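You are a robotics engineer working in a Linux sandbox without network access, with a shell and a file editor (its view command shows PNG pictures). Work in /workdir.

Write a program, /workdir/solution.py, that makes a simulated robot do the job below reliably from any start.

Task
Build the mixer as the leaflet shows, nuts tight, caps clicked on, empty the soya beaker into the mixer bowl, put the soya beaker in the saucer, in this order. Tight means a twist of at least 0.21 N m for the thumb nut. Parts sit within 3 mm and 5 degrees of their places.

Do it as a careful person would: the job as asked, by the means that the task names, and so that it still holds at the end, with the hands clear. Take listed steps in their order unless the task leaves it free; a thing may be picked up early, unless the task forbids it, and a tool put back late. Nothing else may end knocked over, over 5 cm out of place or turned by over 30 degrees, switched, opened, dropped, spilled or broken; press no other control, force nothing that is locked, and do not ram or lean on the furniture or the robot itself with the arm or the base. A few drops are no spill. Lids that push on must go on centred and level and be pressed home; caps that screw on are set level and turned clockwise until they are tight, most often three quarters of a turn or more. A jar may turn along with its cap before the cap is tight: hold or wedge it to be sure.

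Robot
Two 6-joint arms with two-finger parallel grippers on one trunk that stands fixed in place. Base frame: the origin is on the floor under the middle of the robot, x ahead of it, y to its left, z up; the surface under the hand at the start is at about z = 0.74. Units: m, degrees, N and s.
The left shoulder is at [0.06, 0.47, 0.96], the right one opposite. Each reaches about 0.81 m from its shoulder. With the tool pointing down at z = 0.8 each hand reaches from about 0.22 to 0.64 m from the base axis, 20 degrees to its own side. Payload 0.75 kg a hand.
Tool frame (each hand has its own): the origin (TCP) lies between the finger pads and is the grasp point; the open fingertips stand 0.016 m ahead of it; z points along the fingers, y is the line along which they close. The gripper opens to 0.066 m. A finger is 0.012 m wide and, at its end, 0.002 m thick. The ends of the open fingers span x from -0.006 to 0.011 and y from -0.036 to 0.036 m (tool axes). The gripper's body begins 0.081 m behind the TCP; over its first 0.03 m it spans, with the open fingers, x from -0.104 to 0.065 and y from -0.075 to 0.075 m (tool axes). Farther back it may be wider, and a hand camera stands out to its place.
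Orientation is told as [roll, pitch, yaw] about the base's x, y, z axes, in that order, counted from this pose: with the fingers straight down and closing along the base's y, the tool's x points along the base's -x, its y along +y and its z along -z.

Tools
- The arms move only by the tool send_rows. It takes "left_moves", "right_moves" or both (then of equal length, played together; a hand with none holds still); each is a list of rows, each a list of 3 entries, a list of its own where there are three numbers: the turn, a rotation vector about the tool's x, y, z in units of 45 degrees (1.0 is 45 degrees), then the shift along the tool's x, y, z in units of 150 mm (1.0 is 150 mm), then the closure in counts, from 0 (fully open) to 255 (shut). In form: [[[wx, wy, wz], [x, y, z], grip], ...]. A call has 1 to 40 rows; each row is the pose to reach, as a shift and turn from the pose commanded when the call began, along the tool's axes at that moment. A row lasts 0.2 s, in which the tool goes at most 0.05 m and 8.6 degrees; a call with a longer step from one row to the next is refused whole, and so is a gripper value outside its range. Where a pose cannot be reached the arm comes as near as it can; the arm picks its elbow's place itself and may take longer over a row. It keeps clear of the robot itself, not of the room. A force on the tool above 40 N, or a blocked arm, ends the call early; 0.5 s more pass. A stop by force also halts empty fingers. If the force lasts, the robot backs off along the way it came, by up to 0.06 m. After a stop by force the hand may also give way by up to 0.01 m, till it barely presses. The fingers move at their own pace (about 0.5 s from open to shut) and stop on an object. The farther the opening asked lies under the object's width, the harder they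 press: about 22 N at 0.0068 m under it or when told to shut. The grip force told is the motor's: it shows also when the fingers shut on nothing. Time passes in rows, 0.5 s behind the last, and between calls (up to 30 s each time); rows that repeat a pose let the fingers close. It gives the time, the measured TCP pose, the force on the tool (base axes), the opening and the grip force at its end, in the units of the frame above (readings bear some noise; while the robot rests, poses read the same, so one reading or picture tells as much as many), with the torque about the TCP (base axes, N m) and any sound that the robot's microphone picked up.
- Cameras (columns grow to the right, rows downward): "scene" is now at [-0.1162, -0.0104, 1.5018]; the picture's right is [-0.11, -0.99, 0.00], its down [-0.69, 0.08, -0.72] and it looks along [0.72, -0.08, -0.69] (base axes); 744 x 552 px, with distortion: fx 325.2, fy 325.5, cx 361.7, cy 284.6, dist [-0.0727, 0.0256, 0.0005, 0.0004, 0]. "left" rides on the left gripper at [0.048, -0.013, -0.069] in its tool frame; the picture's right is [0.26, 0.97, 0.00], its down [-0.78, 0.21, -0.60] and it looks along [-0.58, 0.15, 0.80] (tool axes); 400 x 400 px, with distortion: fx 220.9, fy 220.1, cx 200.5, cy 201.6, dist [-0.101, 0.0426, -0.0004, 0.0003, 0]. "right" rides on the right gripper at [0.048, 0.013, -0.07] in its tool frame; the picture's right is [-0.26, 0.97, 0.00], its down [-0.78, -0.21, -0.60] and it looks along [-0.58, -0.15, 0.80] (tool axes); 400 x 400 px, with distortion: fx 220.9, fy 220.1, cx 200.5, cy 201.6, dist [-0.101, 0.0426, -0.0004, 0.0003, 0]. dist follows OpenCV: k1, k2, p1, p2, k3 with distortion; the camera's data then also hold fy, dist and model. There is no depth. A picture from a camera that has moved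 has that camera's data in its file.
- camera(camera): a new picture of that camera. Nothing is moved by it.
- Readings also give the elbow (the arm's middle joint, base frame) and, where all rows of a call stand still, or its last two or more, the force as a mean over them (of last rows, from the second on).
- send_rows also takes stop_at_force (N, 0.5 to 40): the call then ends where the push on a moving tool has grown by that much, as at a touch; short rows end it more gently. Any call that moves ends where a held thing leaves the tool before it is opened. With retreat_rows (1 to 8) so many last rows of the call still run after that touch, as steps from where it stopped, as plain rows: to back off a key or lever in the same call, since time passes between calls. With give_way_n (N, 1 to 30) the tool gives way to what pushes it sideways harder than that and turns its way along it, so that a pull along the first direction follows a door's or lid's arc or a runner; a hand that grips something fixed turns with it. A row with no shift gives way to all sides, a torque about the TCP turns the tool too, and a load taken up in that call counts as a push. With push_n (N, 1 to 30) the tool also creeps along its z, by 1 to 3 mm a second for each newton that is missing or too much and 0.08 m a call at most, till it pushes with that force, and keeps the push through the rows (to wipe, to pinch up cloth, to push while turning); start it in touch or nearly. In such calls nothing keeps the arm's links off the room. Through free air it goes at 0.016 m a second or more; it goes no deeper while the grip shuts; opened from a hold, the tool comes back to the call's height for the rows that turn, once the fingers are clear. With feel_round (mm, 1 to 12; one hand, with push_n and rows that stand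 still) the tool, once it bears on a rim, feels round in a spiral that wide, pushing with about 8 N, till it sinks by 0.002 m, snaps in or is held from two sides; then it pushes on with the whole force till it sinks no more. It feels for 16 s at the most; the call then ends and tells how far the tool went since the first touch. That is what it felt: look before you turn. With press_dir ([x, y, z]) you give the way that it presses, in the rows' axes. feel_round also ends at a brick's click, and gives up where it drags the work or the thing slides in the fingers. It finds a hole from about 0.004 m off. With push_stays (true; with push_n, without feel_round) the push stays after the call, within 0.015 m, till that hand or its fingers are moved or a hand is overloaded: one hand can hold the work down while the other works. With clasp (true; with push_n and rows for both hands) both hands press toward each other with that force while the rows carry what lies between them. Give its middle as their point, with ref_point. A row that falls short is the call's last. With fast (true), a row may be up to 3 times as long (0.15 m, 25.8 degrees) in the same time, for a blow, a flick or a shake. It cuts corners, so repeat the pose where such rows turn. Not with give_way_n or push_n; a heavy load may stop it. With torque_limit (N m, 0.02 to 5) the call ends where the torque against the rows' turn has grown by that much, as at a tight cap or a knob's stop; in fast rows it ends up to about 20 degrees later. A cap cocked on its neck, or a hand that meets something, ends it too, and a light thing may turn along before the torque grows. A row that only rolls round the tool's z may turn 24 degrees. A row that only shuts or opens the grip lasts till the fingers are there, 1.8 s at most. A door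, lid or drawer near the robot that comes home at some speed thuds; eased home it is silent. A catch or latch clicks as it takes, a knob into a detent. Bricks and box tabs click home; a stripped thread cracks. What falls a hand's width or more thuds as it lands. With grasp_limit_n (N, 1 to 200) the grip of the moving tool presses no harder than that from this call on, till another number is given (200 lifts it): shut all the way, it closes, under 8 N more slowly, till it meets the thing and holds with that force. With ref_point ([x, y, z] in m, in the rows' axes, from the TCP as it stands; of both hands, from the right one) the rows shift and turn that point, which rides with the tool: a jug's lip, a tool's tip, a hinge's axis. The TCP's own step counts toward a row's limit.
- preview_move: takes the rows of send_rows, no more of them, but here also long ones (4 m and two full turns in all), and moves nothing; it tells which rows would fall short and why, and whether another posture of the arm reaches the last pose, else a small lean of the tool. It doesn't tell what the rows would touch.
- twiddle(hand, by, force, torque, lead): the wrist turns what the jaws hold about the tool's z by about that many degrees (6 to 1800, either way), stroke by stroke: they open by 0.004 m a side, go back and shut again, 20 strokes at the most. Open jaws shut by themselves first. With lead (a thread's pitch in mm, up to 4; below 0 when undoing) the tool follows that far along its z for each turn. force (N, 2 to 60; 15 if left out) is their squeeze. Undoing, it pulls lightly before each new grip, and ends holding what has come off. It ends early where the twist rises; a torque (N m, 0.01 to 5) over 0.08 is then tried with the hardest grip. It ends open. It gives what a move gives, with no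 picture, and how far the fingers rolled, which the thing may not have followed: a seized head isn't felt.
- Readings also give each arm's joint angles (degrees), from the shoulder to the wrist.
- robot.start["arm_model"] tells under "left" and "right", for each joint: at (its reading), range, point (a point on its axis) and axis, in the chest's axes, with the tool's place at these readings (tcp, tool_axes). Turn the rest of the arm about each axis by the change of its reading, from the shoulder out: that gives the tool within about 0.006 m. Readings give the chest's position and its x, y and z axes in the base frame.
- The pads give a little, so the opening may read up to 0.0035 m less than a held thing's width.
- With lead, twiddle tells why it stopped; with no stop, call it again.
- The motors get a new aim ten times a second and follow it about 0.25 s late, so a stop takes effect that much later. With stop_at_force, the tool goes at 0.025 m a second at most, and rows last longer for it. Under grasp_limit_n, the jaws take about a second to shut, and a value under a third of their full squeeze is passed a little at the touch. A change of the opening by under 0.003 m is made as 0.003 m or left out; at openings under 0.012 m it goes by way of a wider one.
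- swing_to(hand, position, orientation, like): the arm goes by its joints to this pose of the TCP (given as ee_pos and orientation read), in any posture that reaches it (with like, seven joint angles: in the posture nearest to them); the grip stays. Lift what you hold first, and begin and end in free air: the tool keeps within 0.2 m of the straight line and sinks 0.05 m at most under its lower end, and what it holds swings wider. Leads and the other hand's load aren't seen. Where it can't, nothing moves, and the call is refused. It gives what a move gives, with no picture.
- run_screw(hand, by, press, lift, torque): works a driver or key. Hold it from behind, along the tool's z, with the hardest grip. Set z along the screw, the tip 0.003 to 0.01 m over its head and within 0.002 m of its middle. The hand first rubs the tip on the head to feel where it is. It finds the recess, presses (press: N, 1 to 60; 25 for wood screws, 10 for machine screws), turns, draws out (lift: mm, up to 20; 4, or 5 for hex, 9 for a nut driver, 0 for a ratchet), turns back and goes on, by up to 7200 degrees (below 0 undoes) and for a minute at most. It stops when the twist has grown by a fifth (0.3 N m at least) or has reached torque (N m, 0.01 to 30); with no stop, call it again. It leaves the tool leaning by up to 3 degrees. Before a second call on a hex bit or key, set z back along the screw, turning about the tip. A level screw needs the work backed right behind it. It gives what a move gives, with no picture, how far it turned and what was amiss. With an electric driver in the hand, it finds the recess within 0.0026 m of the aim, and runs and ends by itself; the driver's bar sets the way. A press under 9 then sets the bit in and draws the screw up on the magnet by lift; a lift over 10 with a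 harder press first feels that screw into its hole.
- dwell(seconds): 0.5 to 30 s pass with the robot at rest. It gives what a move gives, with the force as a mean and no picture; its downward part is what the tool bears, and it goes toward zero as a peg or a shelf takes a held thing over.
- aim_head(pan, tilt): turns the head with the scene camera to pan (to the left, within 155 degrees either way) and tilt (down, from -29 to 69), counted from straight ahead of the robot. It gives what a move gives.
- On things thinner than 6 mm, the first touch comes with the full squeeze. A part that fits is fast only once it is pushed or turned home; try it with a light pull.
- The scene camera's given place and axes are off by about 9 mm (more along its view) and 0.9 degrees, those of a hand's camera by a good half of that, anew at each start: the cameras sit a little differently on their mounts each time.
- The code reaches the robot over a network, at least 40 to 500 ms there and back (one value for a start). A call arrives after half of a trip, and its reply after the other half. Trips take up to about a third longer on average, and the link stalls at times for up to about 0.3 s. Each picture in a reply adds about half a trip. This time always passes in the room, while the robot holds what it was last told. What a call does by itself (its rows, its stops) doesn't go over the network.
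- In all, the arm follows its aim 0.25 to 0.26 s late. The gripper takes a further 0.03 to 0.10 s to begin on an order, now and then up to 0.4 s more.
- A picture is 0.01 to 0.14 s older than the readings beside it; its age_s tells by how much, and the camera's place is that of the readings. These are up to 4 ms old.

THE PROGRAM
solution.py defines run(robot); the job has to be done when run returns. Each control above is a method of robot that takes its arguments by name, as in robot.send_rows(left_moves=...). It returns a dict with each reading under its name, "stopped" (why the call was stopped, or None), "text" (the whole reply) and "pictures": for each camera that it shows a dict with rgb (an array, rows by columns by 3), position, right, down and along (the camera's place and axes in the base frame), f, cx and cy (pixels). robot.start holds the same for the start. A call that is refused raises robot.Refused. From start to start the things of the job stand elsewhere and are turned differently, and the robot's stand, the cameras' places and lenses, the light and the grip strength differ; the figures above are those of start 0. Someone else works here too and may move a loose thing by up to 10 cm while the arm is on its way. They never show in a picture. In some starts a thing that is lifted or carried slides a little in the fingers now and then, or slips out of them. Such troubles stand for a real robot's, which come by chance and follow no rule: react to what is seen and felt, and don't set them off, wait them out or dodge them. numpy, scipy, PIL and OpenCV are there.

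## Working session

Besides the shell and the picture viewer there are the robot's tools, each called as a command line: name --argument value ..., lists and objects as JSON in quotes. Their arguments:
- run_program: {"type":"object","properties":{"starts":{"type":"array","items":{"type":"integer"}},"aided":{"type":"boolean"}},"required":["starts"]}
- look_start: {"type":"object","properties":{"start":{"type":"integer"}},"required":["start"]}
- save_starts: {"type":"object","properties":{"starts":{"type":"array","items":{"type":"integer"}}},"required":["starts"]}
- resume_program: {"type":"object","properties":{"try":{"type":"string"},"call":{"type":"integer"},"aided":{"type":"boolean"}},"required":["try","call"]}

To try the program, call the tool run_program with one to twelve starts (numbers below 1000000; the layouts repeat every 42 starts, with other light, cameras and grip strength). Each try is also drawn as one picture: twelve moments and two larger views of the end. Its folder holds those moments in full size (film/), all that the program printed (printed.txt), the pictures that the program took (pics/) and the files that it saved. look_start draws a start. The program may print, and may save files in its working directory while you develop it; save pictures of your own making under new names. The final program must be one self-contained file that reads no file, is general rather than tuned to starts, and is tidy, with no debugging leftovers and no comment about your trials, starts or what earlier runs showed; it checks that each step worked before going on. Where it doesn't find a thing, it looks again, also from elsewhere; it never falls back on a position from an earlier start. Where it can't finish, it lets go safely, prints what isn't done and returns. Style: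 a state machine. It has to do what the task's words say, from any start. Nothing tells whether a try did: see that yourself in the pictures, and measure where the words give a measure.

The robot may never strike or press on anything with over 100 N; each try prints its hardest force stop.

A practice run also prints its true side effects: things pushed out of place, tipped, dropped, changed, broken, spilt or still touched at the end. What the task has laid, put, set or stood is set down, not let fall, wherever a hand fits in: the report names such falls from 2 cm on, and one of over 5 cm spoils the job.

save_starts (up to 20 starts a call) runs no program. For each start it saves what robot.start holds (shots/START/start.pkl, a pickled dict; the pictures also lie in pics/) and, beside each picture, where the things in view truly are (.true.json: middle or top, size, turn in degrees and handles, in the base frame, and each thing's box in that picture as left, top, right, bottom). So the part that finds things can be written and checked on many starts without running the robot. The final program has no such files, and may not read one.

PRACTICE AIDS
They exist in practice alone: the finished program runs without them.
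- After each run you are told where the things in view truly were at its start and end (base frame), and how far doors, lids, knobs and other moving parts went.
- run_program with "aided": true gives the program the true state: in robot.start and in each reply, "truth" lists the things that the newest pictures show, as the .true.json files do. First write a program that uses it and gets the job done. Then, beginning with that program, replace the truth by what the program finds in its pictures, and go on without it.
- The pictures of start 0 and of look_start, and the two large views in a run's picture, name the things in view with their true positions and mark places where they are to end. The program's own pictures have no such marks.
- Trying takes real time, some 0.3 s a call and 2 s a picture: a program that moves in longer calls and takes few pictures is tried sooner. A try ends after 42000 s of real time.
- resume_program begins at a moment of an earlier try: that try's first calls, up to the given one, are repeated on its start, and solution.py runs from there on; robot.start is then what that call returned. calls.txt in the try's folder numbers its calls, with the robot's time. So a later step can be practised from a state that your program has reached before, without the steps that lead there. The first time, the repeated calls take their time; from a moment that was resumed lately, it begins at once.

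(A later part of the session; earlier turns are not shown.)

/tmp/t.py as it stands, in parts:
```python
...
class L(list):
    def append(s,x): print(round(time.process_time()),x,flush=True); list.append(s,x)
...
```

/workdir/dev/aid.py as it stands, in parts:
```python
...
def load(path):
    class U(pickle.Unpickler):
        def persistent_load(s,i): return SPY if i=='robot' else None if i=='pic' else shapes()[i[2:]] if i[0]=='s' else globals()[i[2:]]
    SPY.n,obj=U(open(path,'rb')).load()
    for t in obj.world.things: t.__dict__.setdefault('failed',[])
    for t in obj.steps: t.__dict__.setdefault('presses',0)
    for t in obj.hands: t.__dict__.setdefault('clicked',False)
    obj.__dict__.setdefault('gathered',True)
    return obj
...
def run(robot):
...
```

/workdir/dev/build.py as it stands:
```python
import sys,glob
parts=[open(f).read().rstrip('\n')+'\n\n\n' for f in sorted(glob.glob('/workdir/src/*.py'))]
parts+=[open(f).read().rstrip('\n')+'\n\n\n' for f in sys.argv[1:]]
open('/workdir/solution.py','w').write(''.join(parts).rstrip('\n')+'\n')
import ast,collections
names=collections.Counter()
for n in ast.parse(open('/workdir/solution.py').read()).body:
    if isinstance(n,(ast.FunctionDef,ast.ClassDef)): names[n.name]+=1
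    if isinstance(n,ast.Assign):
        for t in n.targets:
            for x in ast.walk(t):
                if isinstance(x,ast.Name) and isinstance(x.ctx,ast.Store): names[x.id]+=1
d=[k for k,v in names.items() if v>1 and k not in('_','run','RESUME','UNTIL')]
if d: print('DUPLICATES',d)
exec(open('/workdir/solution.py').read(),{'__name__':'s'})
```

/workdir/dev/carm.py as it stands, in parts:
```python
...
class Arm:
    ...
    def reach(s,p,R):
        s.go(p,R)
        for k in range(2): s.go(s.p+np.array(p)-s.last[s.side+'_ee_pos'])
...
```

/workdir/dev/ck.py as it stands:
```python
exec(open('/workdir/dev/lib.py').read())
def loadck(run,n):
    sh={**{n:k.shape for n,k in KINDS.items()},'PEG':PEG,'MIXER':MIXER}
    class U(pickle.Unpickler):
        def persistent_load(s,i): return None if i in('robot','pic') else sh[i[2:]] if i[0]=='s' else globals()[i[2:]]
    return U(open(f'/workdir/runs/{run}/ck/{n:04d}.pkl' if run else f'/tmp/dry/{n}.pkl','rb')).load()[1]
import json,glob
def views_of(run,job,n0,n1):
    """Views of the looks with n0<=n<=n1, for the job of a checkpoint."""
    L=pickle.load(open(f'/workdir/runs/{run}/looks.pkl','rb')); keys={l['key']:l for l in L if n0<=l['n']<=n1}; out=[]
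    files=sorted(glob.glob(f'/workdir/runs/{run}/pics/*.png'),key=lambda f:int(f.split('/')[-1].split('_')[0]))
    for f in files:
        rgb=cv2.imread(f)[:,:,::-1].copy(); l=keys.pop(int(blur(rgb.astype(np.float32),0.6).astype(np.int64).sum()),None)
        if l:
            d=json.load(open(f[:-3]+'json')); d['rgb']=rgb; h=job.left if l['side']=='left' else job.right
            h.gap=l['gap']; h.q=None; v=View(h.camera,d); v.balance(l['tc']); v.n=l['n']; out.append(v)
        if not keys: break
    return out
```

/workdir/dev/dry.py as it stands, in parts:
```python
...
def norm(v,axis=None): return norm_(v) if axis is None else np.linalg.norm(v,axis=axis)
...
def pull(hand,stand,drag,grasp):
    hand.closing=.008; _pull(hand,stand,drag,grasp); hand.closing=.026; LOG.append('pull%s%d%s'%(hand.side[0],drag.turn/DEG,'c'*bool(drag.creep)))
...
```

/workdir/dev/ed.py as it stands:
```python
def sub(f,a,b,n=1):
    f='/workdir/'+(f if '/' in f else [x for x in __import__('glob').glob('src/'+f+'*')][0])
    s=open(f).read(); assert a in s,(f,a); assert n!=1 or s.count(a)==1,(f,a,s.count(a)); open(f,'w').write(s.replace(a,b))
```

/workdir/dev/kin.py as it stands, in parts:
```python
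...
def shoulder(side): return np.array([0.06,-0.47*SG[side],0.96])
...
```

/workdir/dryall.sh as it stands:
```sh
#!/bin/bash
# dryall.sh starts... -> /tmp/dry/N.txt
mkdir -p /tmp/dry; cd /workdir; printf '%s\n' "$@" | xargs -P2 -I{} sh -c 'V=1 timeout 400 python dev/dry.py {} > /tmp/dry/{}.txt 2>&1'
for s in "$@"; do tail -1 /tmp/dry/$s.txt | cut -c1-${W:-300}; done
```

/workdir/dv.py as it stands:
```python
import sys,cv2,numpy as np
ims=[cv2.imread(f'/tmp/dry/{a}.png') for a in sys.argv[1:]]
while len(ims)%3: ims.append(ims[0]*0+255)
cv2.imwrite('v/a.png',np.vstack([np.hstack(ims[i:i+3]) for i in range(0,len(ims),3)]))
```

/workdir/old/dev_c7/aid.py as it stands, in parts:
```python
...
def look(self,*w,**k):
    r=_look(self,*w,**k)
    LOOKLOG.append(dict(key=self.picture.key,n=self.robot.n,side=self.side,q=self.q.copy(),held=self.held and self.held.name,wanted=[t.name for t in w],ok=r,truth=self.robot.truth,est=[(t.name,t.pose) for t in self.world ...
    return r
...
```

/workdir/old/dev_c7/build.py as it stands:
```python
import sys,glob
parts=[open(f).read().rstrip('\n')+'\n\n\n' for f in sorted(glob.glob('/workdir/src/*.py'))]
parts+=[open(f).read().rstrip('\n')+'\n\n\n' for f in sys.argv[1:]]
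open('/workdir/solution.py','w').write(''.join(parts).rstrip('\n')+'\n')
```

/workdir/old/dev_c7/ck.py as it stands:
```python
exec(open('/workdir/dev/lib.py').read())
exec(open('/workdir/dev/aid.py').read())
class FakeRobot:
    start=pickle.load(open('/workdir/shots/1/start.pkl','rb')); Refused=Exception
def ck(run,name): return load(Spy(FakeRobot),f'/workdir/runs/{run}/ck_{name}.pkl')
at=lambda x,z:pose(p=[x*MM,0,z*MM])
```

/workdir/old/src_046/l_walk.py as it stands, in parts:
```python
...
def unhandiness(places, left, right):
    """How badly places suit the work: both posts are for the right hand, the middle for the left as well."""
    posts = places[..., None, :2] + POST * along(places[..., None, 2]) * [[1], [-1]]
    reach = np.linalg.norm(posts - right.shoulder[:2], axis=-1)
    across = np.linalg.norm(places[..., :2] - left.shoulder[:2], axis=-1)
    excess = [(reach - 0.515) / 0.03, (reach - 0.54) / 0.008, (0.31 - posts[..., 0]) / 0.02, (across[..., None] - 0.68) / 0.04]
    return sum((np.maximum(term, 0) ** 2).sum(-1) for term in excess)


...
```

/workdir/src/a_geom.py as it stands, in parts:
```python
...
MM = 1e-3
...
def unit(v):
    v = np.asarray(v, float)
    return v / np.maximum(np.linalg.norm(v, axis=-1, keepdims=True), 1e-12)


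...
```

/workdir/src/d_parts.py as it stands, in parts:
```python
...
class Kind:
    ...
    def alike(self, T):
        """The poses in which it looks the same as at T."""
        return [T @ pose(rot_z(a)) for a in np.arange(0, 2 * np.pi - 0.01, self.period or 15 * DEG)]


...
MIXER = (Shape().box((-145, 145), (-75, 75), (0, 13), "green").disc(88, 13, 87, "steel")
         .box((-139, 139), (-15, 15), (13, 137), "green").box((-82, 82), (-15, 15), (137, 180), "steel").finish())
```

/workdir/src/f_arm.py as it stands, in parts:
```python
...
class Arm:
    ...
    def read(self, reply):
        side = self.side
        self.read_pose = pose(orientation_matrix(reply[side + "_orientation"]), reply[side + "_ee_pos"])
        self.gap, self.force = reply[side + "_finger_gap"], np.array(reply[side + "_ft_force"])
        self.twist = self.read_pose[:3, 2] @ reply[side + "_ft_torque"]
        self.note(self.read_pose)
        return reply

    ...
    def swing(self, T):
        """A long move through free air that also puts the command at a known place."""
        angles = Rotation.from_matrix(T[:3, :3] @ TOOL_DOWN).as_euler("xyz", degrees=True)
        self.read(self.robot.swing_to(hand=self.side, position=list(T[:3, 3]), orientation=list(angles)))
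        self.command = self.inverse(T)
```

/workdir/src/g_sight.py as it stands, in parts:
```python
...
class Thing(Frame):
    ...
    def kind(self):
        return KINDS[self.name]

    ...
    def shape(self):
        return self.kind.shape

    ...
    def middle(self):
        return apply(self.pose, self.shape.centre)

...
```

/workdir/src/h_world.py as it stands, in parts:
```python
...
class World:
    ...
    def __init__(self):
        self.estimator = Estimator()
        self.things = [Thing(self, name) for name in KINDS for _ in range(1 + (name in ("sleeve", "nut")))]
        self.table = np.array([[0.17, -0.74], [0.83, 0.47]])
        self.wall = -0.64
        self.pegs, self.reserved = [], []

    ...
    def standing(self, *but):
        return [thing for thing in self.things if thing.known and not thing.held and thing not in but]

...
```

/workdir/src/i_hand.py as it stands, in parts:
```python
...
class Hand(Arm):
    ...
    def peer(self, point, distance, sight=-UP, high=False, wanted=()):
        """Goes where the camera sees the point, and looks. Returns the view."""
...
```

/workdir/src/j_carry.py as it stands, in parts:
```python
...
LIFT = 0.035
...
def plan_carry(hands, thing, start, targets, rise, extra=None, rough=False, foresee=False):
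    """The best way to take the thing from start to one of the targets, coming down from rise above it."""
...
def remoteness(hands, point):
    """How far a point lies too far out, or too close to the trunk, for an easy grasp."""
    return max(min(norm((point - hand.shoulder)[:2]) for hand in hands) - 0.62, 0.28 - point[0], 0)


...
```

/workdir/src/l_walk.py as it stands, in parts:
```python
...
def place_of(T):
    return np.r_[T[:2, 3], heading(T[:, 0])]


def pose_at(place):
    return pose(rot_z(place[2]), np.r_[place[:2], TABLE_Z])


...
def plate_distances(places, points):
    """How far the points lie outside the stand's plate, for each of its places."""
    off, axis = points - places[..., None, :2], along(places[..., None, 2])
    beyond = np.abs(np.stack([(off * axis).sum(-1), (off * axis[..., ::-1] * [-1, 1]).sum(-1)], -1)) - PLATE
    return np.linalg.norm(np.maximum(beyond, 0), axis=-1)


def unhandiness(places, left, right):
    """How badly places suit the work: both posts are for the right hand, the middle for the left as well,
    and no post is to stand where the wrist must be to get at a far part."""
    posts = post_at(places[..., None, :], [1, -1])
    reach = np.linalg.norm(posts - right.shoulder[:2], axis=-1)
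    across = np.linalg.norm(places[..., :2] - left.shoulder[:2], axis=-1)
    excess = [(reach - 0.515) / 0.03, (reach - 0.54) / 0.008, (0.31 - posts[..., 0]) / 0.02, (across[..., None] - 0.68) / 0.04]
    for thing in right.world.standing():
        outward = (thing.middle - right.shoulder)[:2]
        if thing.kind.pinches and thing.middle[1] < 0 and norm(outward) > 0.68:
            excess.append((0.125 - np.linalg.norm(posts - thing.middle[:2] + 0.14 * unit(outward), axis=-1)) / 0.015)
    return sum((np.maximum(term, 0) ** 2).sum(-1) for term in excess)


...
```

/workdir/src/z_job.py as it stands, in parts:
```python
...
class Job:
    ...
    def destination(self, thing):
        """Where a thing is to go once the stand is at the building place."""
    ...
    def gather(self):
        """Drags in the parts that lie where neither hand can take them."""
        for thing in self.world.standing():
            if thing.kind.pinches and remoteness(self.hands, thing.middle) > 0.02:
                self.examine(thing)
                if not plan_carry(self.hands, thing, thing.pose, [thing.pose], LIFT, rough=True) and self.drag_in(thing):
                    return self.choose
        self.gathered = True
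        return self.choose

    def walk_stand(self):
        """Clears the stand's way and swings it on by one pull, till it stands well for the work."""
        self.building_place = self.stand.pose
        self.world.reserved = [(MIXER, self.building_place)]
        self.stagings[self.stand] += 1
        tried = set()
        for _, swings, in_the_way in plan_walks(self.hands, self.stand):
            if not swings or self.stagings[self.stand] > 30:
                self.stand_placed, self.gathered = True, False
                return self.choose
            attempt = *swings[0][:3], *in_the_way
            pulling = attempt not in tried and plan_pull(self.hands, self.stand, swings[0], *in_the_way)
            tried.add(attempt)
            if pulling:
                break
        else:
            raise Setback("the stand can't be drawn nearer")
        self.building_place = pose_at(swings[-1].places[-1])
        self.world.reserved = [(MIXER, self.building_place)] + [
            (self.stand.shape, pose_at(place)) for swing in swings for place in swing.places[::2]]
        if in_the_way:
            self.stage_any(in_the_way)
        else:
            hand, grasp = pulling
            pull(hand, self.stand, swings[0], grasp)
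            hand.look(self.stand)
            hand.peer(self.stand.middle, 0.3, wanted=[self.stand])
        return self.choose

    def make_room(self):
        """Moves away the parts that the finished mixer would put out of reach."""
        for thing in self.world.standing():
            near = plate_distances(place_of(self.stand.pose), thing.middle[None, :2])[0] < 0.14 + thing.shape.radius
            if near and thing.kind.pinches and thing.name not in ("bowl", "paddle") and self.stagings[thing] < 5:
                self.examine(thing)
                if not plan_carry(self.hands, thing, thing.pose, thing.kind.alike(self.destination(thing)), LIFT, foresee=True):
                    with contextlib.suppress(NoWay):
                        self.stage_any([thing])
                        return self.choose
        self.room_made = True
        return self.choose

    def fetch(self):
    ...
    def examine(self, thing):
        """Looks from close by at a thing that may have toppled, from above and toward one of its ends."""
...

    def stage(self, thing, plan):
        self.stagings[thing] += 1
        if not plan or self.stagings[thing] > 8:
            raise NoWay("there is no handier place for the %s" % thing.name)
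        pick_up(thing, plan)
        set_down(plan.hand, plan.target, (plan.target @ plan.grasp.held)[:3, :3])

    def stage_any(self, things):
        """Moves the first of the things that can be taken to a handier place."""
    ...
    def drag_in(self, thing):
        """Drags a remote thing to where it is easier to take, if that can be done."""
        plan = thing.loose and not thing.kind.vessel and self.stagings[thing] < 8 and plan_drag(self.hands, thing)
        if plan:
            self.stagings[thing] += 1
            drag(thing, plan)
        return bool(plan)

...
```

```bash
cd /workdir && for s in $(seq 0 41); do tail -1 /tmp/dry/$s.txt | cut -c1-200; done; ps aux | grep dry.py | head -3
```

```text
0 OK t120 rows 5932 [ 453 -121  -49] pulls 9 moves 4 ['beaker:l5.1>(392,325)']
1 OK t44 rows 4637 [390 -88 -38] pulls 2 moves 3 ['beaker:l4.8>(297,333)']
2 OK t78 rows 5285 [ 409 -125  -53] pulls 4 moves 4 ['beaker:l4.6>(356,249)']
3 OK t55 rows 4990 [ 413 -126  137] pulls 4 moves 3 ['beaker:l4.8>(314,233)']
4 FAIL9 t48 rows 2237 [ 429 -119  128] pulls 3 moves 2  fetch/clear_round: the bridge can't be taken
5 OK t56 rows 5054 [ 415 -119  -46] pulls 4 moves 3 
6 OK t34 rows 4468 [ 431 -135  -60] pulls 2 moves 2 ['beaker:l6.1>(378,274)']
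7 OK t45 rows 4701 [423 -98 -47] pulls 2 moves 2 
8 OK t36 rows 4555 [ 413 -104  137] pulls 2 moves 2 ['beaker:l4.6>(320,267)']
9 OK t75 rows 5095 [ 460 -159  -54] pulls 2 moves 5 ['bowl:l5.4>(512,83)', 'beaker:r8.1>(379,163)']
10 OK t105 rows 5714 [ 454 -132  128] pulls 5 moves 5 ['crank:r22.2>(529,-376)', 'beaker:r10.0>(349,178)']
11 OK t51 rows 4912 [ 416 -121  -48] pulls 4 moves 2 ['beaker:l4.6>(332,311)']
12 OK t30 rows 4700 [ 409 -134  132] pulls 1 moves 3 ['beaker:l4.7>(324,282)']
13 OK t35 rows 4686 [ 442 -144  124] pulls 2 moves 2 ['beaker:r8.3>(334,149)']
14 OK t54 rows 4787 [421 -84 136] pulls 3 moves 2 ['beaker:l4.6>(371,229)']
15 OK t82 rows 5291 [ 439 -133  132] pulls 4 moves 5 ['beaker:l5.4>(289,295)']
16 FAIL5 t133 rows 3939 [ 465 -138  -47] pulls 5 moves 4 ['bowl:l5.5>(500,95)'] fetch/clear_round: the crank can't be taken
17 OK t40 rows 4513 [ 417 -105  -45] pulls 1 moves 3 
18 OK t76 rows 4879 [ 477 -147  -51] pulls 2 moves 4 ['beaker:r5.9>(296,100)']
19 OK t50 rows 4564 [ 428 -145  125] pulls 2 moves 3 ['beaker:l5.7>(315,362)']
20 OK t104 rows 5535 [ 456 -133  131] pulls 7 moves 4 ['crank_cap:r4.9', 'beaker:l5.8>(369,324)']
21 OK t101 rows 5349 [ 456 -132  135] pulls 6 moves 3 ['beaker:l5.9>(424,317)']
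22 OK t76 rows 4741 [ 430 -111  -38] pulls 3 moves 2 ['beaker:l5.0>(387,268)'] walk_stand/stage_any: the crank cap can't be moved
23 OK t26 rows 4451 [ 431 -111  -43] pulls 2 moves 1 ['beaker:l4.7>(359,269)']
24 OK t97 rows 5140 [ 461 -119  -48] pulls 5 moves 3 ['beaker:r4.9>(374,157)']
25 OK t39 rows 4820 [ 425 -101  -40] pulls 2 moves 3 ['beaker:l4.8>(288,290)']
26 OK t123 rows 5113 [ 462 -123  -44] pulls 5 moves 3 ['beaker:l6.0>(432,307)']
27 OK t106 rows 5358 [423 -98 138] pulls 4 moves 5 ['beaker:l4.6>(326,342)']
28 OK t72 rows 5125 [ 416 -116  -45] pulls 3 moves 4 
29 OK t65 rows 5254 [ 412 -103  -44] pulls 4 moves 3 
30 OK t74 rows 5024 [ 413 -112  136] pulls 3 moves 4 
31 OK t67 rows 5142 [ 415 -112  130] pulls 4 moves 3 
32 OK t100 rows 5866 [ 447 -138  123] pulls 5 moves 6 ['beaker:l7.8>(404,95)', 'beaker:r5.7>(403,96)']
33 OK t72 rows 4902 [384 -74 136] pulls 3 moves 3 
34 OK t97 rows 5383 [ 460 -122  133] pulls 6 moves 2 ['beaker:l5.4>(375,353)']
35 OK t32 rows 4428 [ 428 -117  126] pulls 2 moves 1 ['beaker:l4.8>(364,308)']
36 OK t102 rows 5172 [418 -92 138] pulls 4 moves 4 
37 OK t43 rows 4932 [ 433 -117  -46] pulls 2 moves 4 ['beaker:l4.6>(312,248)']
38 OK t58 rows 4990 [418 -97 -40] pulls 4 moves 2 ['beaker:l4.6>(400,352)']
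39 OK t43 rows 4770 [ 421 -113  -43] pulls 3 moves 2 ['beaker:l4.7>(335,252)']
agent    11687  0.0  0.0   3660  2388 ?        S    21:57   0:00 xargs -P2 -I{} sh -c V=1 timeout 400 python dev/dry.py {} > /tmp/dry/{}.txt 2>&1
agent    12033  0.0  0.1   5260  4200 ?        S    22:21   0:00 sh -c V=1 timeout 400 python dev/dry.py 40 > /tmp/dry/40.txt 2>&1
agent    12034  0.0  0.0   7696  3220 ?        S    22:21   0:00 timeout 400 python dev/dry.py 40
```

```bash
cd /workdir && cat dev/why.py; for s in 4 10 16 22; do cat /tmp/dry/$s.txt | cut -c1-600; done; python dv.py 4a 4b 16a 16b 10a 10b
```

```text
"""why.py start thing : which grasps are reachable / free"""
exec(open('/workdir/dev/ck.py').read())
def why(job,thing,show=6):
    W=job.world; around=W.obstacles(thing); every=W.obstacles(thing); every.add(thing.shape,thing.pose)
    print(thing.name,(thing.middle*1e3).round(),'z',thing.pose[:3,2].round(2),'x',thing.pose[:3,0].round(2),'near:',[(o.name,round(1e3*thing.shape.distance(apply(inv(thing.pose)@o.pose,o.shape.cloud),.2))) for o in W.standing(thing) if thing.shape.distance(apply(inv(thing.pose)@o.pose,o.shape.cloud),.2)<.1],'wall %.0f'%(1e3*(thing.middle[1]-W.wall)))
    ways=list(grasps(thing.kind,thing.pose,True))
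    for h in job.hands:
        rows=[]
        for w in ways:
            T=thing.pose@w.entry; q=h.readings_for(T); over=np.maximum(h.LOWEST+2.5*DEG-q,q-h.HIGHEST+2.5*DEG)/DEG
            if over.max()<12:
                op=min(.066,w.pinch.width+.008); c=h.clearance(around,T,op,False)
                sh=hand_shape(round(op/MM)); cs={o.name:sh.distance(apply(inv(T)@o.pose,o.shape.cloud),.03) for o in W.standing(thing)}; cs['table']=apply(T,sh.corners)[:,2].min()-TABLE_Z; cs['wall']=apply(T,sh.corners)[:,1].min()-W.wall
                k=min(cs,key=cs.get); k=k if cs[k]<c+1e-4 else 'trunk/forearm'
                rows.append((max(0,over.max())+max(0,1-c*1e3)*.5,'lean%d w%.0f p%s q%s over%.0f(j%d) clear%.1f(%s) acc=%s'%(w.lean,w.pinch.width*1e3,(w.pinch.point*1e3).round(),(q/DEG).round().astype(int),over.max(),over.argmax()+1,c*1e3,k,h.access(T,w.pinch,around,every) if over.max()<0 and c>0 else '-')))
        print(h.side,len(ways),len(rows))
        for r in sorted(rows,key=first)[:show]: print('   ',r[1])
if __name__=='__main__':
    for a in sys.argv[1:]:
        s,n=a.split(':'); job=loadck(None,int(s)); print('==',s)
        for t in job.world.all(n.replace('_',' ')):
            if t.loose: why(job,t,4)
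    nut:r0.1>(452,-324) nut:r0.1>(476,-480) pullr-32 pullr-6 pullr-17 drag_bridge_r20 bowl:l0.3 paddle:r0.0 sleeve:r0.0 sleeve:r0.0 beaker:l0.3>(464,360) ! !
4 FAIL9 t48 rows 2237 [ 429 -119  128] pulls 3 moves 2  fetch/clear_round: the bridge can't be taken
    bridge:r0.3>(476,-576) nut:r0.3>(536,-480) crank:r22.2>(529,-376) pullr11 pulll32 pullr11 pulll24 pullr-32 crank:r2.2>(340,-224) bowl:l0.9 paddle:r0.0 sleeve:r0.0 sleeve:r0.0 bridge:r0.1 bush:r3.0 nut:r0.1 nut:r0.1 crank:r0.4 crank_cap:r1.8 shaft_cap:r0.2 beaker:r10.0>(349,178) beaker:l0.1>(468,313)
10 OK t105 rows 5714 [ 454 -132  128] pulls 5 moves 5 ['crank:r22.2>(529,-376)', 'beaker:r10.0>(349,178)']
    bridge:r0.6>(584,-456) nut:r0.3>(512,-576) shaft_cap:r0.1>(500,-432) bush:r0.4>(344,-215) pullr-17 pulll-11 pullr32c pulll41 pullr-6 bowl:l5.5>(500,95) bowl:r0.8 paddle:r0.4 sleeve:r0.1 sleeve:r0.0 bridge:r0.0 bush:r0.3 nut:r0.1 nut:r0.1 ! !
16 FAIL5 t133 rows 3939 [ 465 -138  -47] pulls 5 moves 4 ['bowl:l5.5>(500,95)'] fetch/clear_round: the crank can't be taken
    bridge:r1.1>(560,-432) ! pullr11 pulll41 pullr17c crank_cap:r2.9>(322,-211) bowl:l0.1 paddle:r0.0 sleeve:r0.1 sleeve:r0.0 bridge:r0.0 bush:r0.2 nut:r0.3 nut:r0.2 crank:r0.3 crank_cap:r1.7 shaft_cap:r0.2 beaker:l5.0>(387,268)
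22 OK t76 rows 4741 [ 430 -111  -38] pulls 3 moves 2 ['beaker:l5.0>(387,268)'] walk_stand/stage_any: the crank cap can't be moved
```

View /workdir/v/a.png

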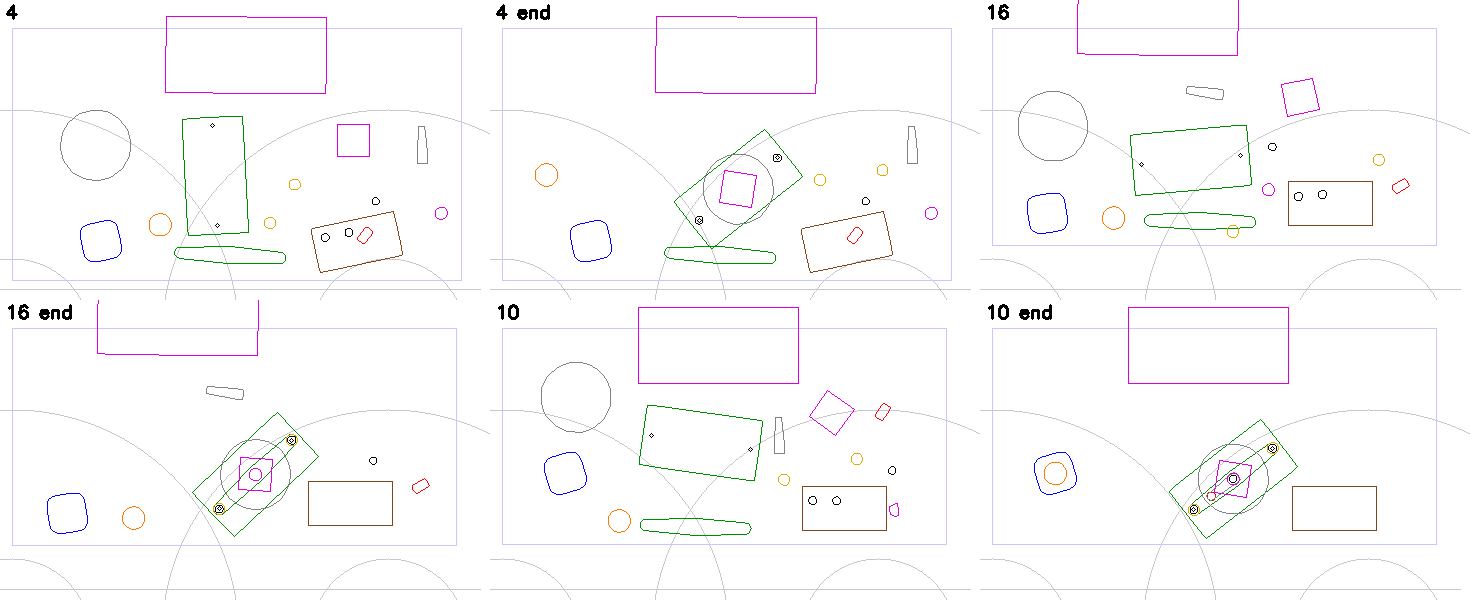

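```bash
cd /workdir && python - <<'E'
exec(open('dev/ed.py').read())
sub('l_walk','''    """How badly places suit the work: both posts are for the right hand, the middle for the left as well,
    and no post is to stand where the wrist must be to get at a far part."""
''','''    """How badly places suit the work: both posts are for the right hand, the middle for the left as well.
    But first of all the posts have to leave the way of the wrist to a far part that they block."""
''')
sub('l_walk','''    for thing in right.world.standing():
        outward = (thing.middle - right.shoulder)[:2]
        if thing.kind.pinches and thing.middle[1] < 0 and norm(outward) > 0.68:
            excess.append((0.125 - np.linalg.norm(posts - thing.middle[:2] + 0.14 * unit(outward), axis=-1)) / 0.015)
''','''    for thing in right.world.blocked[:1]:
        inward = unit(min((hand.shoulder[:2] - thing.middle[:2] for hand in (left, right)), key=norm))
        excess = [0.1 * term for term in excess] + [
            (0.13 - np.linalg.norm(posts - thing.middle[:2] - back * inward, axis=-1)) / 0.01 for back in (0.08, 0.18)]
''')
sub('h_world','self.pegs, self.reserved = [], []','self.pegs, self.reserved, self.blocked = [], [], []')
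sub('z_job','''        for thing in self.world.standing():
            if thing.kind.pinches and remoteness(self.hands, thing.middle) > 0.02:
                self.examine(thing)
                if not plan_carry(self.hands, thing, thing.pose, [thing.pose], LIFT, rough=True) and self.drag_in(thing):
                    return self.choose
        self.gathered = True
''','''        self.world.blocked = []
        for thing in self.world.standing():
            if thing.kind.pinches and remoteness(self.hands, thing.middle) > 0.02:
                self.examine(thing)
                if not plan_carry(self.hands, thing, thing.pose, [thing.pose], LIFT, rough=True):
                    if self.drag_in(thing):
                        return self.choose
                    self.world.blocked += [thing] * (thing.middle[0] > 0.5 and self.stagings[self.stand] < 8)
        self.gathered = True
''')
sub('z_job','''                self.stand_placed, self.gathered = True, False
                return self.choose
''','''                self.stand_placed, self.world.blocked = not self.world.blocked, []
                self.gathered = not self.stand_placed
                return self.choose
''')
sub('z_job','''        self.world.reserved = [(MIXER, self.building_place)] + [
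            (self.stand.shape, pose_at(place)) for swing in swings for place in swing.places[::2]]
        if in_the_way:
            self.stage_any(in_the_way)
        else:
            hand, grasp = pulling
            pull(hand, self.stand, swings[0], grasp)
            hand.look(self.stand)
            hand.peer(self.stand.middle, 0.3, wanted=[self.stand])
        return self.choose

    def make_room(self):
        """Moves away the parts that the finished mixer would put out of reach."""
        for thing in self.world.standing():
            near = plate_distances(place_of(self.stand.pose), thing.middle[None, :2])[0] < 0.14 + thing.shape.radius
            if near and thing.kind.pinches and thing.name not in ("bowl", "paddle") and self.stagings[thing] < 5:
                self.examine(thing)
                if not plan_carry(self.hands, thing, thing.pose, thing.kind.alike(self.destination(thing)), LIFT, foresee=True):
                    with contextlib.suppress(NoWay):
                        self.stage_any([thing])
                        return self.choose
        self.room_made = True
        return self.choose
''','''        self.world.reserved = [(MIXER, self.building_place)]
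        cramped = [] if in_the_way or self.world.blocked else [thing for thing in self.cramped() if not self.stagings[thing]]
        self.world.reserved += [(self.stand.shape, pose_at(place)) for swing in swings for place in swing.places[::2]]
        if in_the_way:
            self.stage_any(in_the_way)
        elif not self.stage_some(cramped):
            hand, grasp = pulling
            self.gathered = not self.world.blocked
            pull(hand, self.stand, swings[0], grasp)
            hand.look(self.stand)
            hand.peer(self.stand.middle, 0.3, wanted=[self.stand])
        return self.choose

    def make_room(self):
        """Moves away the parts that the finished mixer would put out of reach."""
        self.room_made = not self.stage_some([thing for thing in self.cramped() if self.stagings[thing] < 5])
        return self.choose
''')
sub('z_job','''    def stage(self, thing, plan):''','''    def cramped(self):
        """The parts that could not be taken once the mixer stands at the building place."""
        for thing in self.world.standing():
            near = plate_distances(place_of(self.building_place), thing.middle[None, :2])[0] < 0.16 + thing.shape.radius
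            if near and thing.kind.pinches and thing.name not in ("bowl", "paddle"):
                self.examine(thing)
                plan = plan_carry(self.hands, thing, thing.pose, [thing.pose], LIFT, rough=True, foresee=True)
                if not plan or plan.opening - plan.grasp.pinch.width < 7 * MM:
                    yield thing

    def stage_some(self, things):
        """Like stage_any, but tells whether it worked."""
        with contextlib.suppress(NoWay):
            return bool(things) and not self.stage_any(things)

    def stage(self, thing, plan):''')
E
sed -i "s/    obj.__dict__.setdefault('gathered',True)/    obj.world.__dict__.setdefault('blocked',[])/" dev/aid.py; F=2 ./dryall.sh 4 16 10 22 20 26; for s in 4 16 10 22; do head -1 /tmp/dry/$s.txt | cut -c1-600; done
```

```text
4 OK t46 rows 4850 [ 426 -132  135] pulls 2 moves 4 ['beaker:l4.7>(298,249)']
16 OK t86 rows 6391 [ 453 -122  -51] pulls 6 moves 6 ['beaker:l5.6>(368,333)']
10 OK t78 rows 5542 [ 454 -132  128] pulls 5 moves 4 ['crank:r22.2>(529,-376)', 'beaker:r10.0>(349,178)']
22 OK t54 rows 4934 [ 416 -117  -49] pulls 4 moves 2 ['beaker:l4.8>(387,268)'] walk_stand/stage_any: the crank cap can't be moved
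20 OK t79 rows 5574 [ 456 -133  131] pulls 7 moves 4 ['crank_cap:r4.9', 'beaker:l5.8>(369,324)']
26 OK t83 rows 5142 [ 462 -123  -44] pulls 5 moves 3 ['beaker:l6.0>(432,307)']
    nut:r0.1>(452,-324) nut:r0.1>(476,-480) bridge:r4.2>(428,-540) pullr-24 pullr-24 bowl:l0.3 paddle:r0.0 sleeve:r0.0 sleeve:r0.0 bridge:r0.1 bush:r0.3 nut:r0.1 nut:r0.1 crank:r0.1 crank_cap:r2.1 shaft_cap:r4.0>(476,-400) shaft_cap:r3.0 beaker:l4.7>(298,249)
    bridge:r0.5>(560,-420) nut:r0.3>(512,-576) bush:r0.5>(368,-576) pulll24 pullr-32 drag_crank_r20 drag_crank_r40 bridge:r0.4>(572,-456) shaft_cap:r0.4>(500,-432) crank:r3.8>(672,-473) pulll-24 pullr41 pulll32 pullr-6 bowl:l0.8 paddle:r0.4 sleeve:r0.0 sleeve:r0.0 bridge:r0.0 bush:r0.4 nut:r0.1 nut:r0.1 crank:r0.4 crank_cap:r2.1 shaft_cap:r0.2 beaker:l5.6>(368,333)
    bridge:r0.3>(476,-576) nut:r0.3>(536,-480) crank:r22.2>(529,-376) pullr11 pulll32 pullr11 pulll24 pullr-32 bowl:l0.9 paddle:r0.0 sleeve:r0.0 sleeve:r0.0 bridge:r0.1 bush:r3.0 nut:r0.1 nut:r0.1 crank:r0.0 crank_cap:r1.8 shaft_cap:r0.2 beaker:r10.0>(349,178) beaker:l0.1>(468,313)
    bridge:r1.1>(560,-432) ! pullr11 crank_cap:r1.8>(356,-240) pulll17 pullr-11 pullr41 bowl:l0.2 paddle:r0.0 sleeve:r0.0 sleeve:r0.0 bridge:r0.0 bush:r0.2 nut:r0.3 nut:r0.2 crank:r0.4 crank_cap:r0.1 shaft_cap:r0.2 beaker:l4.8>(387,268)
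```

```bash
cd /workdir && python dev/build.py dev/aid.py && tail -3 solution.py | cut -c1-100
```

```text
    except Exception: log(traceback.format_exc()); print('CRASH')
    pickle.dump(LOOKLOG,open('looks.pkl','wb'))
    log('stand',place_of(job.stand.pose)*[1e3,1e3,57.3],'t %.0f'%SPY.t,'setbacks',sum(job.setbacks.v
```

run_program --starts '[85,88,89,94]' --aided true

```text
start 85: the program ran to its end; ended at 2144 s after 1118 calls; force stops 0; side effects: none; picture: runs/054_start85/film.png
truly, at the start (base frame, m): mixer stand middle [0.44, -0.045, 0.808], turned -90.0 degrees; mixer bowl middle [0.573, 0.257, 0.776], turned 89.0 degrees; mixer paddle middle [0.53, -0.303, 0.807], turned 82.0 degrees; mixer bridge middle [0.264, -0.048, 0.745], turned -90.0 degrees; long sleeve middle [0.319, -0.241, 0.795], turned -94.0 degrees; long sleeve middle [0.314, -0.301, 0.795], turned -94.0 degrees; shaft bush middle [0.443, -0.451, 0.75], turned 144.0 degrees; mixer crank middle [0.286, -0.558, 0.757], turned 137.0 degrees; thumb nut middle [0.316, -0.392, 0.755], turned -27.0 degrees; thumb nut middle [0.531, -0.506, 0.747], turned 65.0 degrees; shaft cap middle [0.329, -0.099, 0.748], turned 1.0 degrees; crank cap middle [0.416, -0.391, 0.751], turned 17.0 degrees; soya beaker middle [0.316, 0.16, 0.783], turned 166.0 degrees; saucer top [0.297, 0.333, 0.744], turned 33.0 degrees; peg board middle [0.285, -0.314, 0.753], turned -94.0 degrees; saucer middle [0.297, 0.333, 0.746], turned 33.0 degrees
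truly, at the end (base frame, m): mixer stand middle [0.403, -0.101, 0.808], turned -34.0 degrees; mixer bowl middle [0.405, -0.1, 0.79], turned 76.0 degrees; mixer paddle middle [0.405, -0.1, 0.825], turned 146.0 degrees; mixer bridge middle [0.404, -0.1, 0.854], turned -34.0 degrees; long sleeve middle [0.507, -0.171, 0.801], turned 48.0 degrees; long sleeve middle [0.299, -0.031, 0.801], turned -71.0 degrees; mixer crank middle [0.376, -0.081, 0.885], turned 148.0 degrees; thumb nut middle [0.3, -0.031, 0.866], turned -41.0 degrees; thumb nut middle [0.507, -0.171, 0.866], turned 95.0 degrees; shaft cap middle [0.405, -0.099, 0.889], turned 0.0 degrees; crank cap middle [0.346, -0.062, 0.898], turned -22.0 degrees; soya beaker middle [0.297, 0.332, 0.787], turned -163.0 degrees; saucer top [0.297, 0.333, 0.744], turned 33.0 degrees; saucer middle [0.297, 0.333, 0.746], turned 33.0 degrees; peg board middle [0.285, -0.314, 0.753], turned -94.0 degrees
The job is done.

start 88: the program ran to its end; ended at 2547 s after 1179 calls; force stops 0; side effects: none; picture: runs/054_start88/film.png
truly, at the start (base frame, m): mixer stand middle [0.462, -0.037, 0.808], turned -177.0 degrees; mixer bowl middle [0.538, 0.262, 0.776], turned -153.0 degrees; mixer paddle middle [0.55, -0.383, 0.807], turned -134.0 degrees; mixer bridge middle [0.249, -0.06, 0.745], turned -93.0 degrees; long sleeve middle [0.307, -0.312, 0.795], turned -78.0 degrees; long sleeve middle [0.32, -0.371, 0.795], turned -78.0 degrees; shaft bush middle [0.368, -0.602, 0.75], turned 89.0 degrees; mixer crank middle [0.539, -0.553, 0.757], turned 1.0 degrees; thumb nut middle [0.344, -0.174, 0.747], turned 125.0 degrees; thumb nut middle [0.44, -0.236, 0.747], turned 28.0 degrees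; shaft cap middle [0.398, -0.438, 0.748], turned 29.0 degrees; crank cap middle [0.313, -0.411, 0.759], turned 52.0 degrees; soya beaker middle [0.339, 0.101, 0.783], turned 14.0 degrees; saucer top [0.298, 0.249, 0.744], turned -78.0 degrees; saucer middle [0.298, 0.249, 0.746], turned -78.0 degrees; peg board middle [0.296, -0.391, 0.753], turned -78.0 degrees
truly, at the end (base frame, m): mixer stand middle [0.425, -0.128, 0.808], turned 144.0 degrees; mixer bowl middle [0.427, -0.129, 0.79], turned 127.0 degrees; mixer paddle middle [0.426, -0.128, 0.825], turned -126.0 degrees; mixer bridge middle [0.426, -0.129, 0.854], turned 144.0 degrees; long sleeve middle [0.324, -0.055, 0.801], turned -57.0 degrees; long sleeve middle [0.527, -0.202, 0.801], turned -74.0 degrees; shaft bush middle [0.425, -0.128, 0.859], turned 161.0 degrees; mixer crank middle [0.465, -0.16, 0.881], turned -36.0 degrees; thumb nut middle [0.527, -0.202, 0.866], turned 129.0 degrees; thumb nut middle [0.324, -0.055, 0.866], turned 42.0 degrees; shaft cap middle [0.398, -0.438, 0.748], turned 29.0 degrees; crank cap middle [0.31, -0.41, 0.759], turned 140.0 degrees; soya beaker middle [0.339, 0.101, 0.783], turned 14.0 degrees; saucer top [0.298, 0.249, 0.744], turned -78.0 degrees; peg board middle [0.295, -0.392, 0.753], turned -77.0 degrees; saucer middle [0.298, 0.249, 0.746], turned -78.0 degrees
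Not done: fit the crank, fit the crank cap, fit the shaft cap, empty the beaker, put the beaker in the saucer

start 89: the program ran to its end; ended at 1678 s after 781 calls; force stops 0; side effects: none; picture: runs/054_start89/film.png
truly, at the start (base frame, m): mixer stand middle [0.551, -0.082, 0.808], turned 61.0 degrees; mixer bowl middle [0.569, 0.251, 0.776], turned 69.0 degrees; mixer paddle middle [0.629, -0.384, 0.807], turned 108.0 degrees; mixer bridge middle [0.304, -0.089, 0.745], turned -97.0 degrees; long sleeve middle [0.38, -0.353, 0.795], turned -96.0 degrees; long sleeve middle [0.374, -0.413, 0.795], turned -96.0 degrees; shaft bush middle [0.616, -0.52, 0.75], turned -2.0 degrees; mixer crank middle [0.534, -0.589, 0.757], turned -146.0 degrees; thumb nut middle [0.338, -0.279, 0.747], turned 165.0 degrees; thumb nut middle [0.275, -0.084, 0.751], turned 136.0 degrees; shaft cap middle [0.506, -0.37, 0.748], turned -15.0 degrees; crank cap middle [0.426, -0.618, 0.751], turned 59.0 degrees; soya beaker middle [0.393, 0.161, 0.783], turned 169.0 degrees; saucer top [0.335, 0.28, 0.744], turned -100.0 degrees; saucer middle [0.335, 0.28, 0.746], turned -100.0 degrees; peg board middle [0.345, -0.425, 0.753], turned -96.0 degrees
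truly, at the end (base frame, m): mixer stand middle [0.395, -0.13, 0.808], turned 117.0 degrees; mixer bowl middle [0.393, -0.131, 0.79], turned 93.0 degrees; mixer paddle middle [0.394, -0.131, 0.825], turned 116.0 degrees; mixer bridge middle [0.395, -0.13, 0.854], turned -63.0 degrees; long sleeve middle [0.452, -0.241, 0.801], turned -85.0 degrees; long sleeve middle [0.338, -0.019, 0.801], turned -42.0 degrees; shaft bush middle [0.394, -0.13, 0.859], turned 63.0 degrees; mixer crank middle [0.534, -0.589, 0.757], turned -146.0 degrees; thumb nut middle [0.337, -0.019, 0.866], turned 165.0 degrees; thumb nut middle [0.452, -0.241, 0.873], turned -115.0 degrees; shaft cap middle [0.464, -0.407, 0.748], turned -15.0 degrees; crank cap middle [0.426, -0.618, 0.751], turned 59.0 degrees; soya beaker middle [0.393, 0.161, 0.783], turned 169.0 degrees; saucer top [0.335, 0.28, 0.744], turned -100.0 degrees; peg board middle [0.341, -0.427, 0.753], turned -95.0 degrees; saucer middle [0.335, 0.28, 0.746], turned -100.0 degrees
Not done: fit the nut, fit the crank, fit the crank cap, fit the shaft cap, empty the beaker, put the beaker in the saucer

start 94: the program ran to its end; ended at 2555 s after 1112 calls; force stops 0; side effects: sm grip is still touched; picture: runs/054_start94/film.png
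truly, at the start (base frame, m): mixer stand middle [0.544, -0.026, 0.808], turned 82.0 degrees; mixer bowl middle [0.658, 0.286, 0.776], turned 166.0 degrees; mixer paddle middle [0.619, -0.353, 0.807], turned 11.0 degrees; mixer bridge middle [0.334, -0.013, 0.745], turned -92.0 degrees; long sleeve middle [0.4, -0.306, 0.795], turned -91.0 degrees; long sleeve middle [0.399, -0.366, 0.795], turned -91.0 degrees; shaft bush middle [0.376, -0.509, 0.754], turned 5.0 degrees; mixer crank middle [0.563, -0.221, 0.757], turned 2.0 degrees; thumb nut middle [0.504, -0.416, 0.747], turned 2.0 degrees; thumb nut middle [0.452, -0.234, 0.747], turned 140.0 degrees; shaft cap middle [0.475, -0.504, 0.748], turned 57.0 degrees; crank cap middle [0.621, -0.481, 0.751], turned -124.0 degrees; soya beaker middle [0.349, 0.178, 0.783], turned -92.0 degrees; saucer top [0.468, 0.313, 0.744], turned -73.0 degrees; peg board middle [0.37, -0.381, 0.753], turned -91.0 degrees
truly, at the end (base frame, m): mixer stand middle [0.438, -0.131, 0.808], turned 130.0 degrees; mixer bowl middle [0.439, -0.131, 0.79], turned 127.0 degrees; mixer paddle middle [0.439, -0.13, 0.825], turned 36.0 degrees; mixer bridge middle [0.438, -0.131, 0.854], turned -51.0 degrees; long sleeve middle [0.517, -0.228, 0.801], turned -75.0 degrees; long sleeve middle [0.358, -0.035, 0.801], turned -57.0 degrees; shaft bush middle [0.438, -0.131, 0.859], turned 130.0 degrees; mixer crank middle [0.417, -0.102, 0.883], turned 126.0 degrees; thumb nut middle [0.358, -0.035, 0.866], turned -12.0 degrees; thumb nut middle [0.518, -0.227, 0.866], turned 117.0 degrees; shaft cap middle [0.475, -0.504, 0.748], turned 57.0 degrees; crank cap middle [0.33, -0.417, 1.076], turned -4.0 degrees; soya beaker middle [0.349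, 0.178, 0.783], turned -92.0 degrees; saucer top [0.468, 0.313, 0.744], turned -73.0 degrees; peg board middle [0.369, -0.381, 0.753], turned -91.0 degrees; saucer middle [0.468, 0.313, 0.746], turned -73.0 degrees
Not done: fit the crank cap, fit the shaft cap, empty the beaker, put the beaker in the saucer
```

```bash
cd /workdir; grep -n "SETBACK\|!!" runs/054_start*/dev.log | cut -c6-210
```

```text
054_start85/dev.log:94:  382 SETBACK the sleeve does not find its way in fit
054_start85/dev.log:140:  619 SETBACK the nut did not get tight tighten_nut
054_start88/dev.log:77:  345 SETBACK the bridge lies elsewhere than planned for fetch/pick_up/take_hold/reach_for/confirm
054_start88/dev.log:82:  359 SETBACK the fingers did not close on the bridge as meant fetch/pick_up/take_hold/take
054_start88/dev.log:86:  373 SETBACK the fingers did not close on the bridge as meant fetch/pick_up/take_hold/take
054_start88/dev.log:92:  380 SETBACK the bridge is not where it was seen fetch/pick_up/take_hold/reach_for/confirm
054_start88/dev.log:122:  504    !! row 9 (right hand): the held thing left the tool; the commanded pose is now the
054_start88/dev.log:123:  504 SETBACK the nut slipped out of the fingers fit/approach/travel/check
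054_start88/dev.log:209:  969 SETBACK the crank does not find its way in fit
054_start88/dev.log:220: 1023 SETBACK the crank is not home check_seat
054_start88/dev.log:227: 1050 SETBACK the crank is not home check_seat
054_start88/dev.log:235: 1083 SETBACK the crank is not home check_seat
054_start88/dev.log:246: 1136 SETBACK the crank is not home check_seat
054_start88/dev.log:256: 1178 SETBACK the crank is not home check_seat
054_start89/dev.log:39:  148    !! row 4 (right hand): the arm was blocked; the commanded pose is now the measured
054_start89/dev.log:150:  647    !! row 5 (right hand): the held thing left the tool; the commanded pose is now the
054_start89/dev.log:151:  647 SETBACK the nut slipped out of the fingers fit/approach/travel/check
054_start89/dev.log:166:  705 SETBACK the nut does not show in its place check_seat
054_start94/dev.log:185:  898    !! row 2 (right hand): the held thing left the tool; the commanded pose is now the
054_start94/dev.log:231: 1093 SETBACK the crank cap does not find its way in fit
054_start94/dev.log:233: 1096 SETBACK there is no free spot for the crank cap recover/unload/put_aside
054_start94/dev.log:235: 1099 SETBACK there is no free spot for the crank cap recover/unload/put_aside
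054_start94/dev.log:237: 1102 SETBACK there is no free spot for the crank cap recover/unload/put_aside
054_start94/dev.log:239: 1105 SETBACK there is no free spot for the crank cap recover/unload/put_aside
054_start94/dev.log:241: 1108 SETBACK there is no free spot for the crank cap recover/unload/put_aside
```

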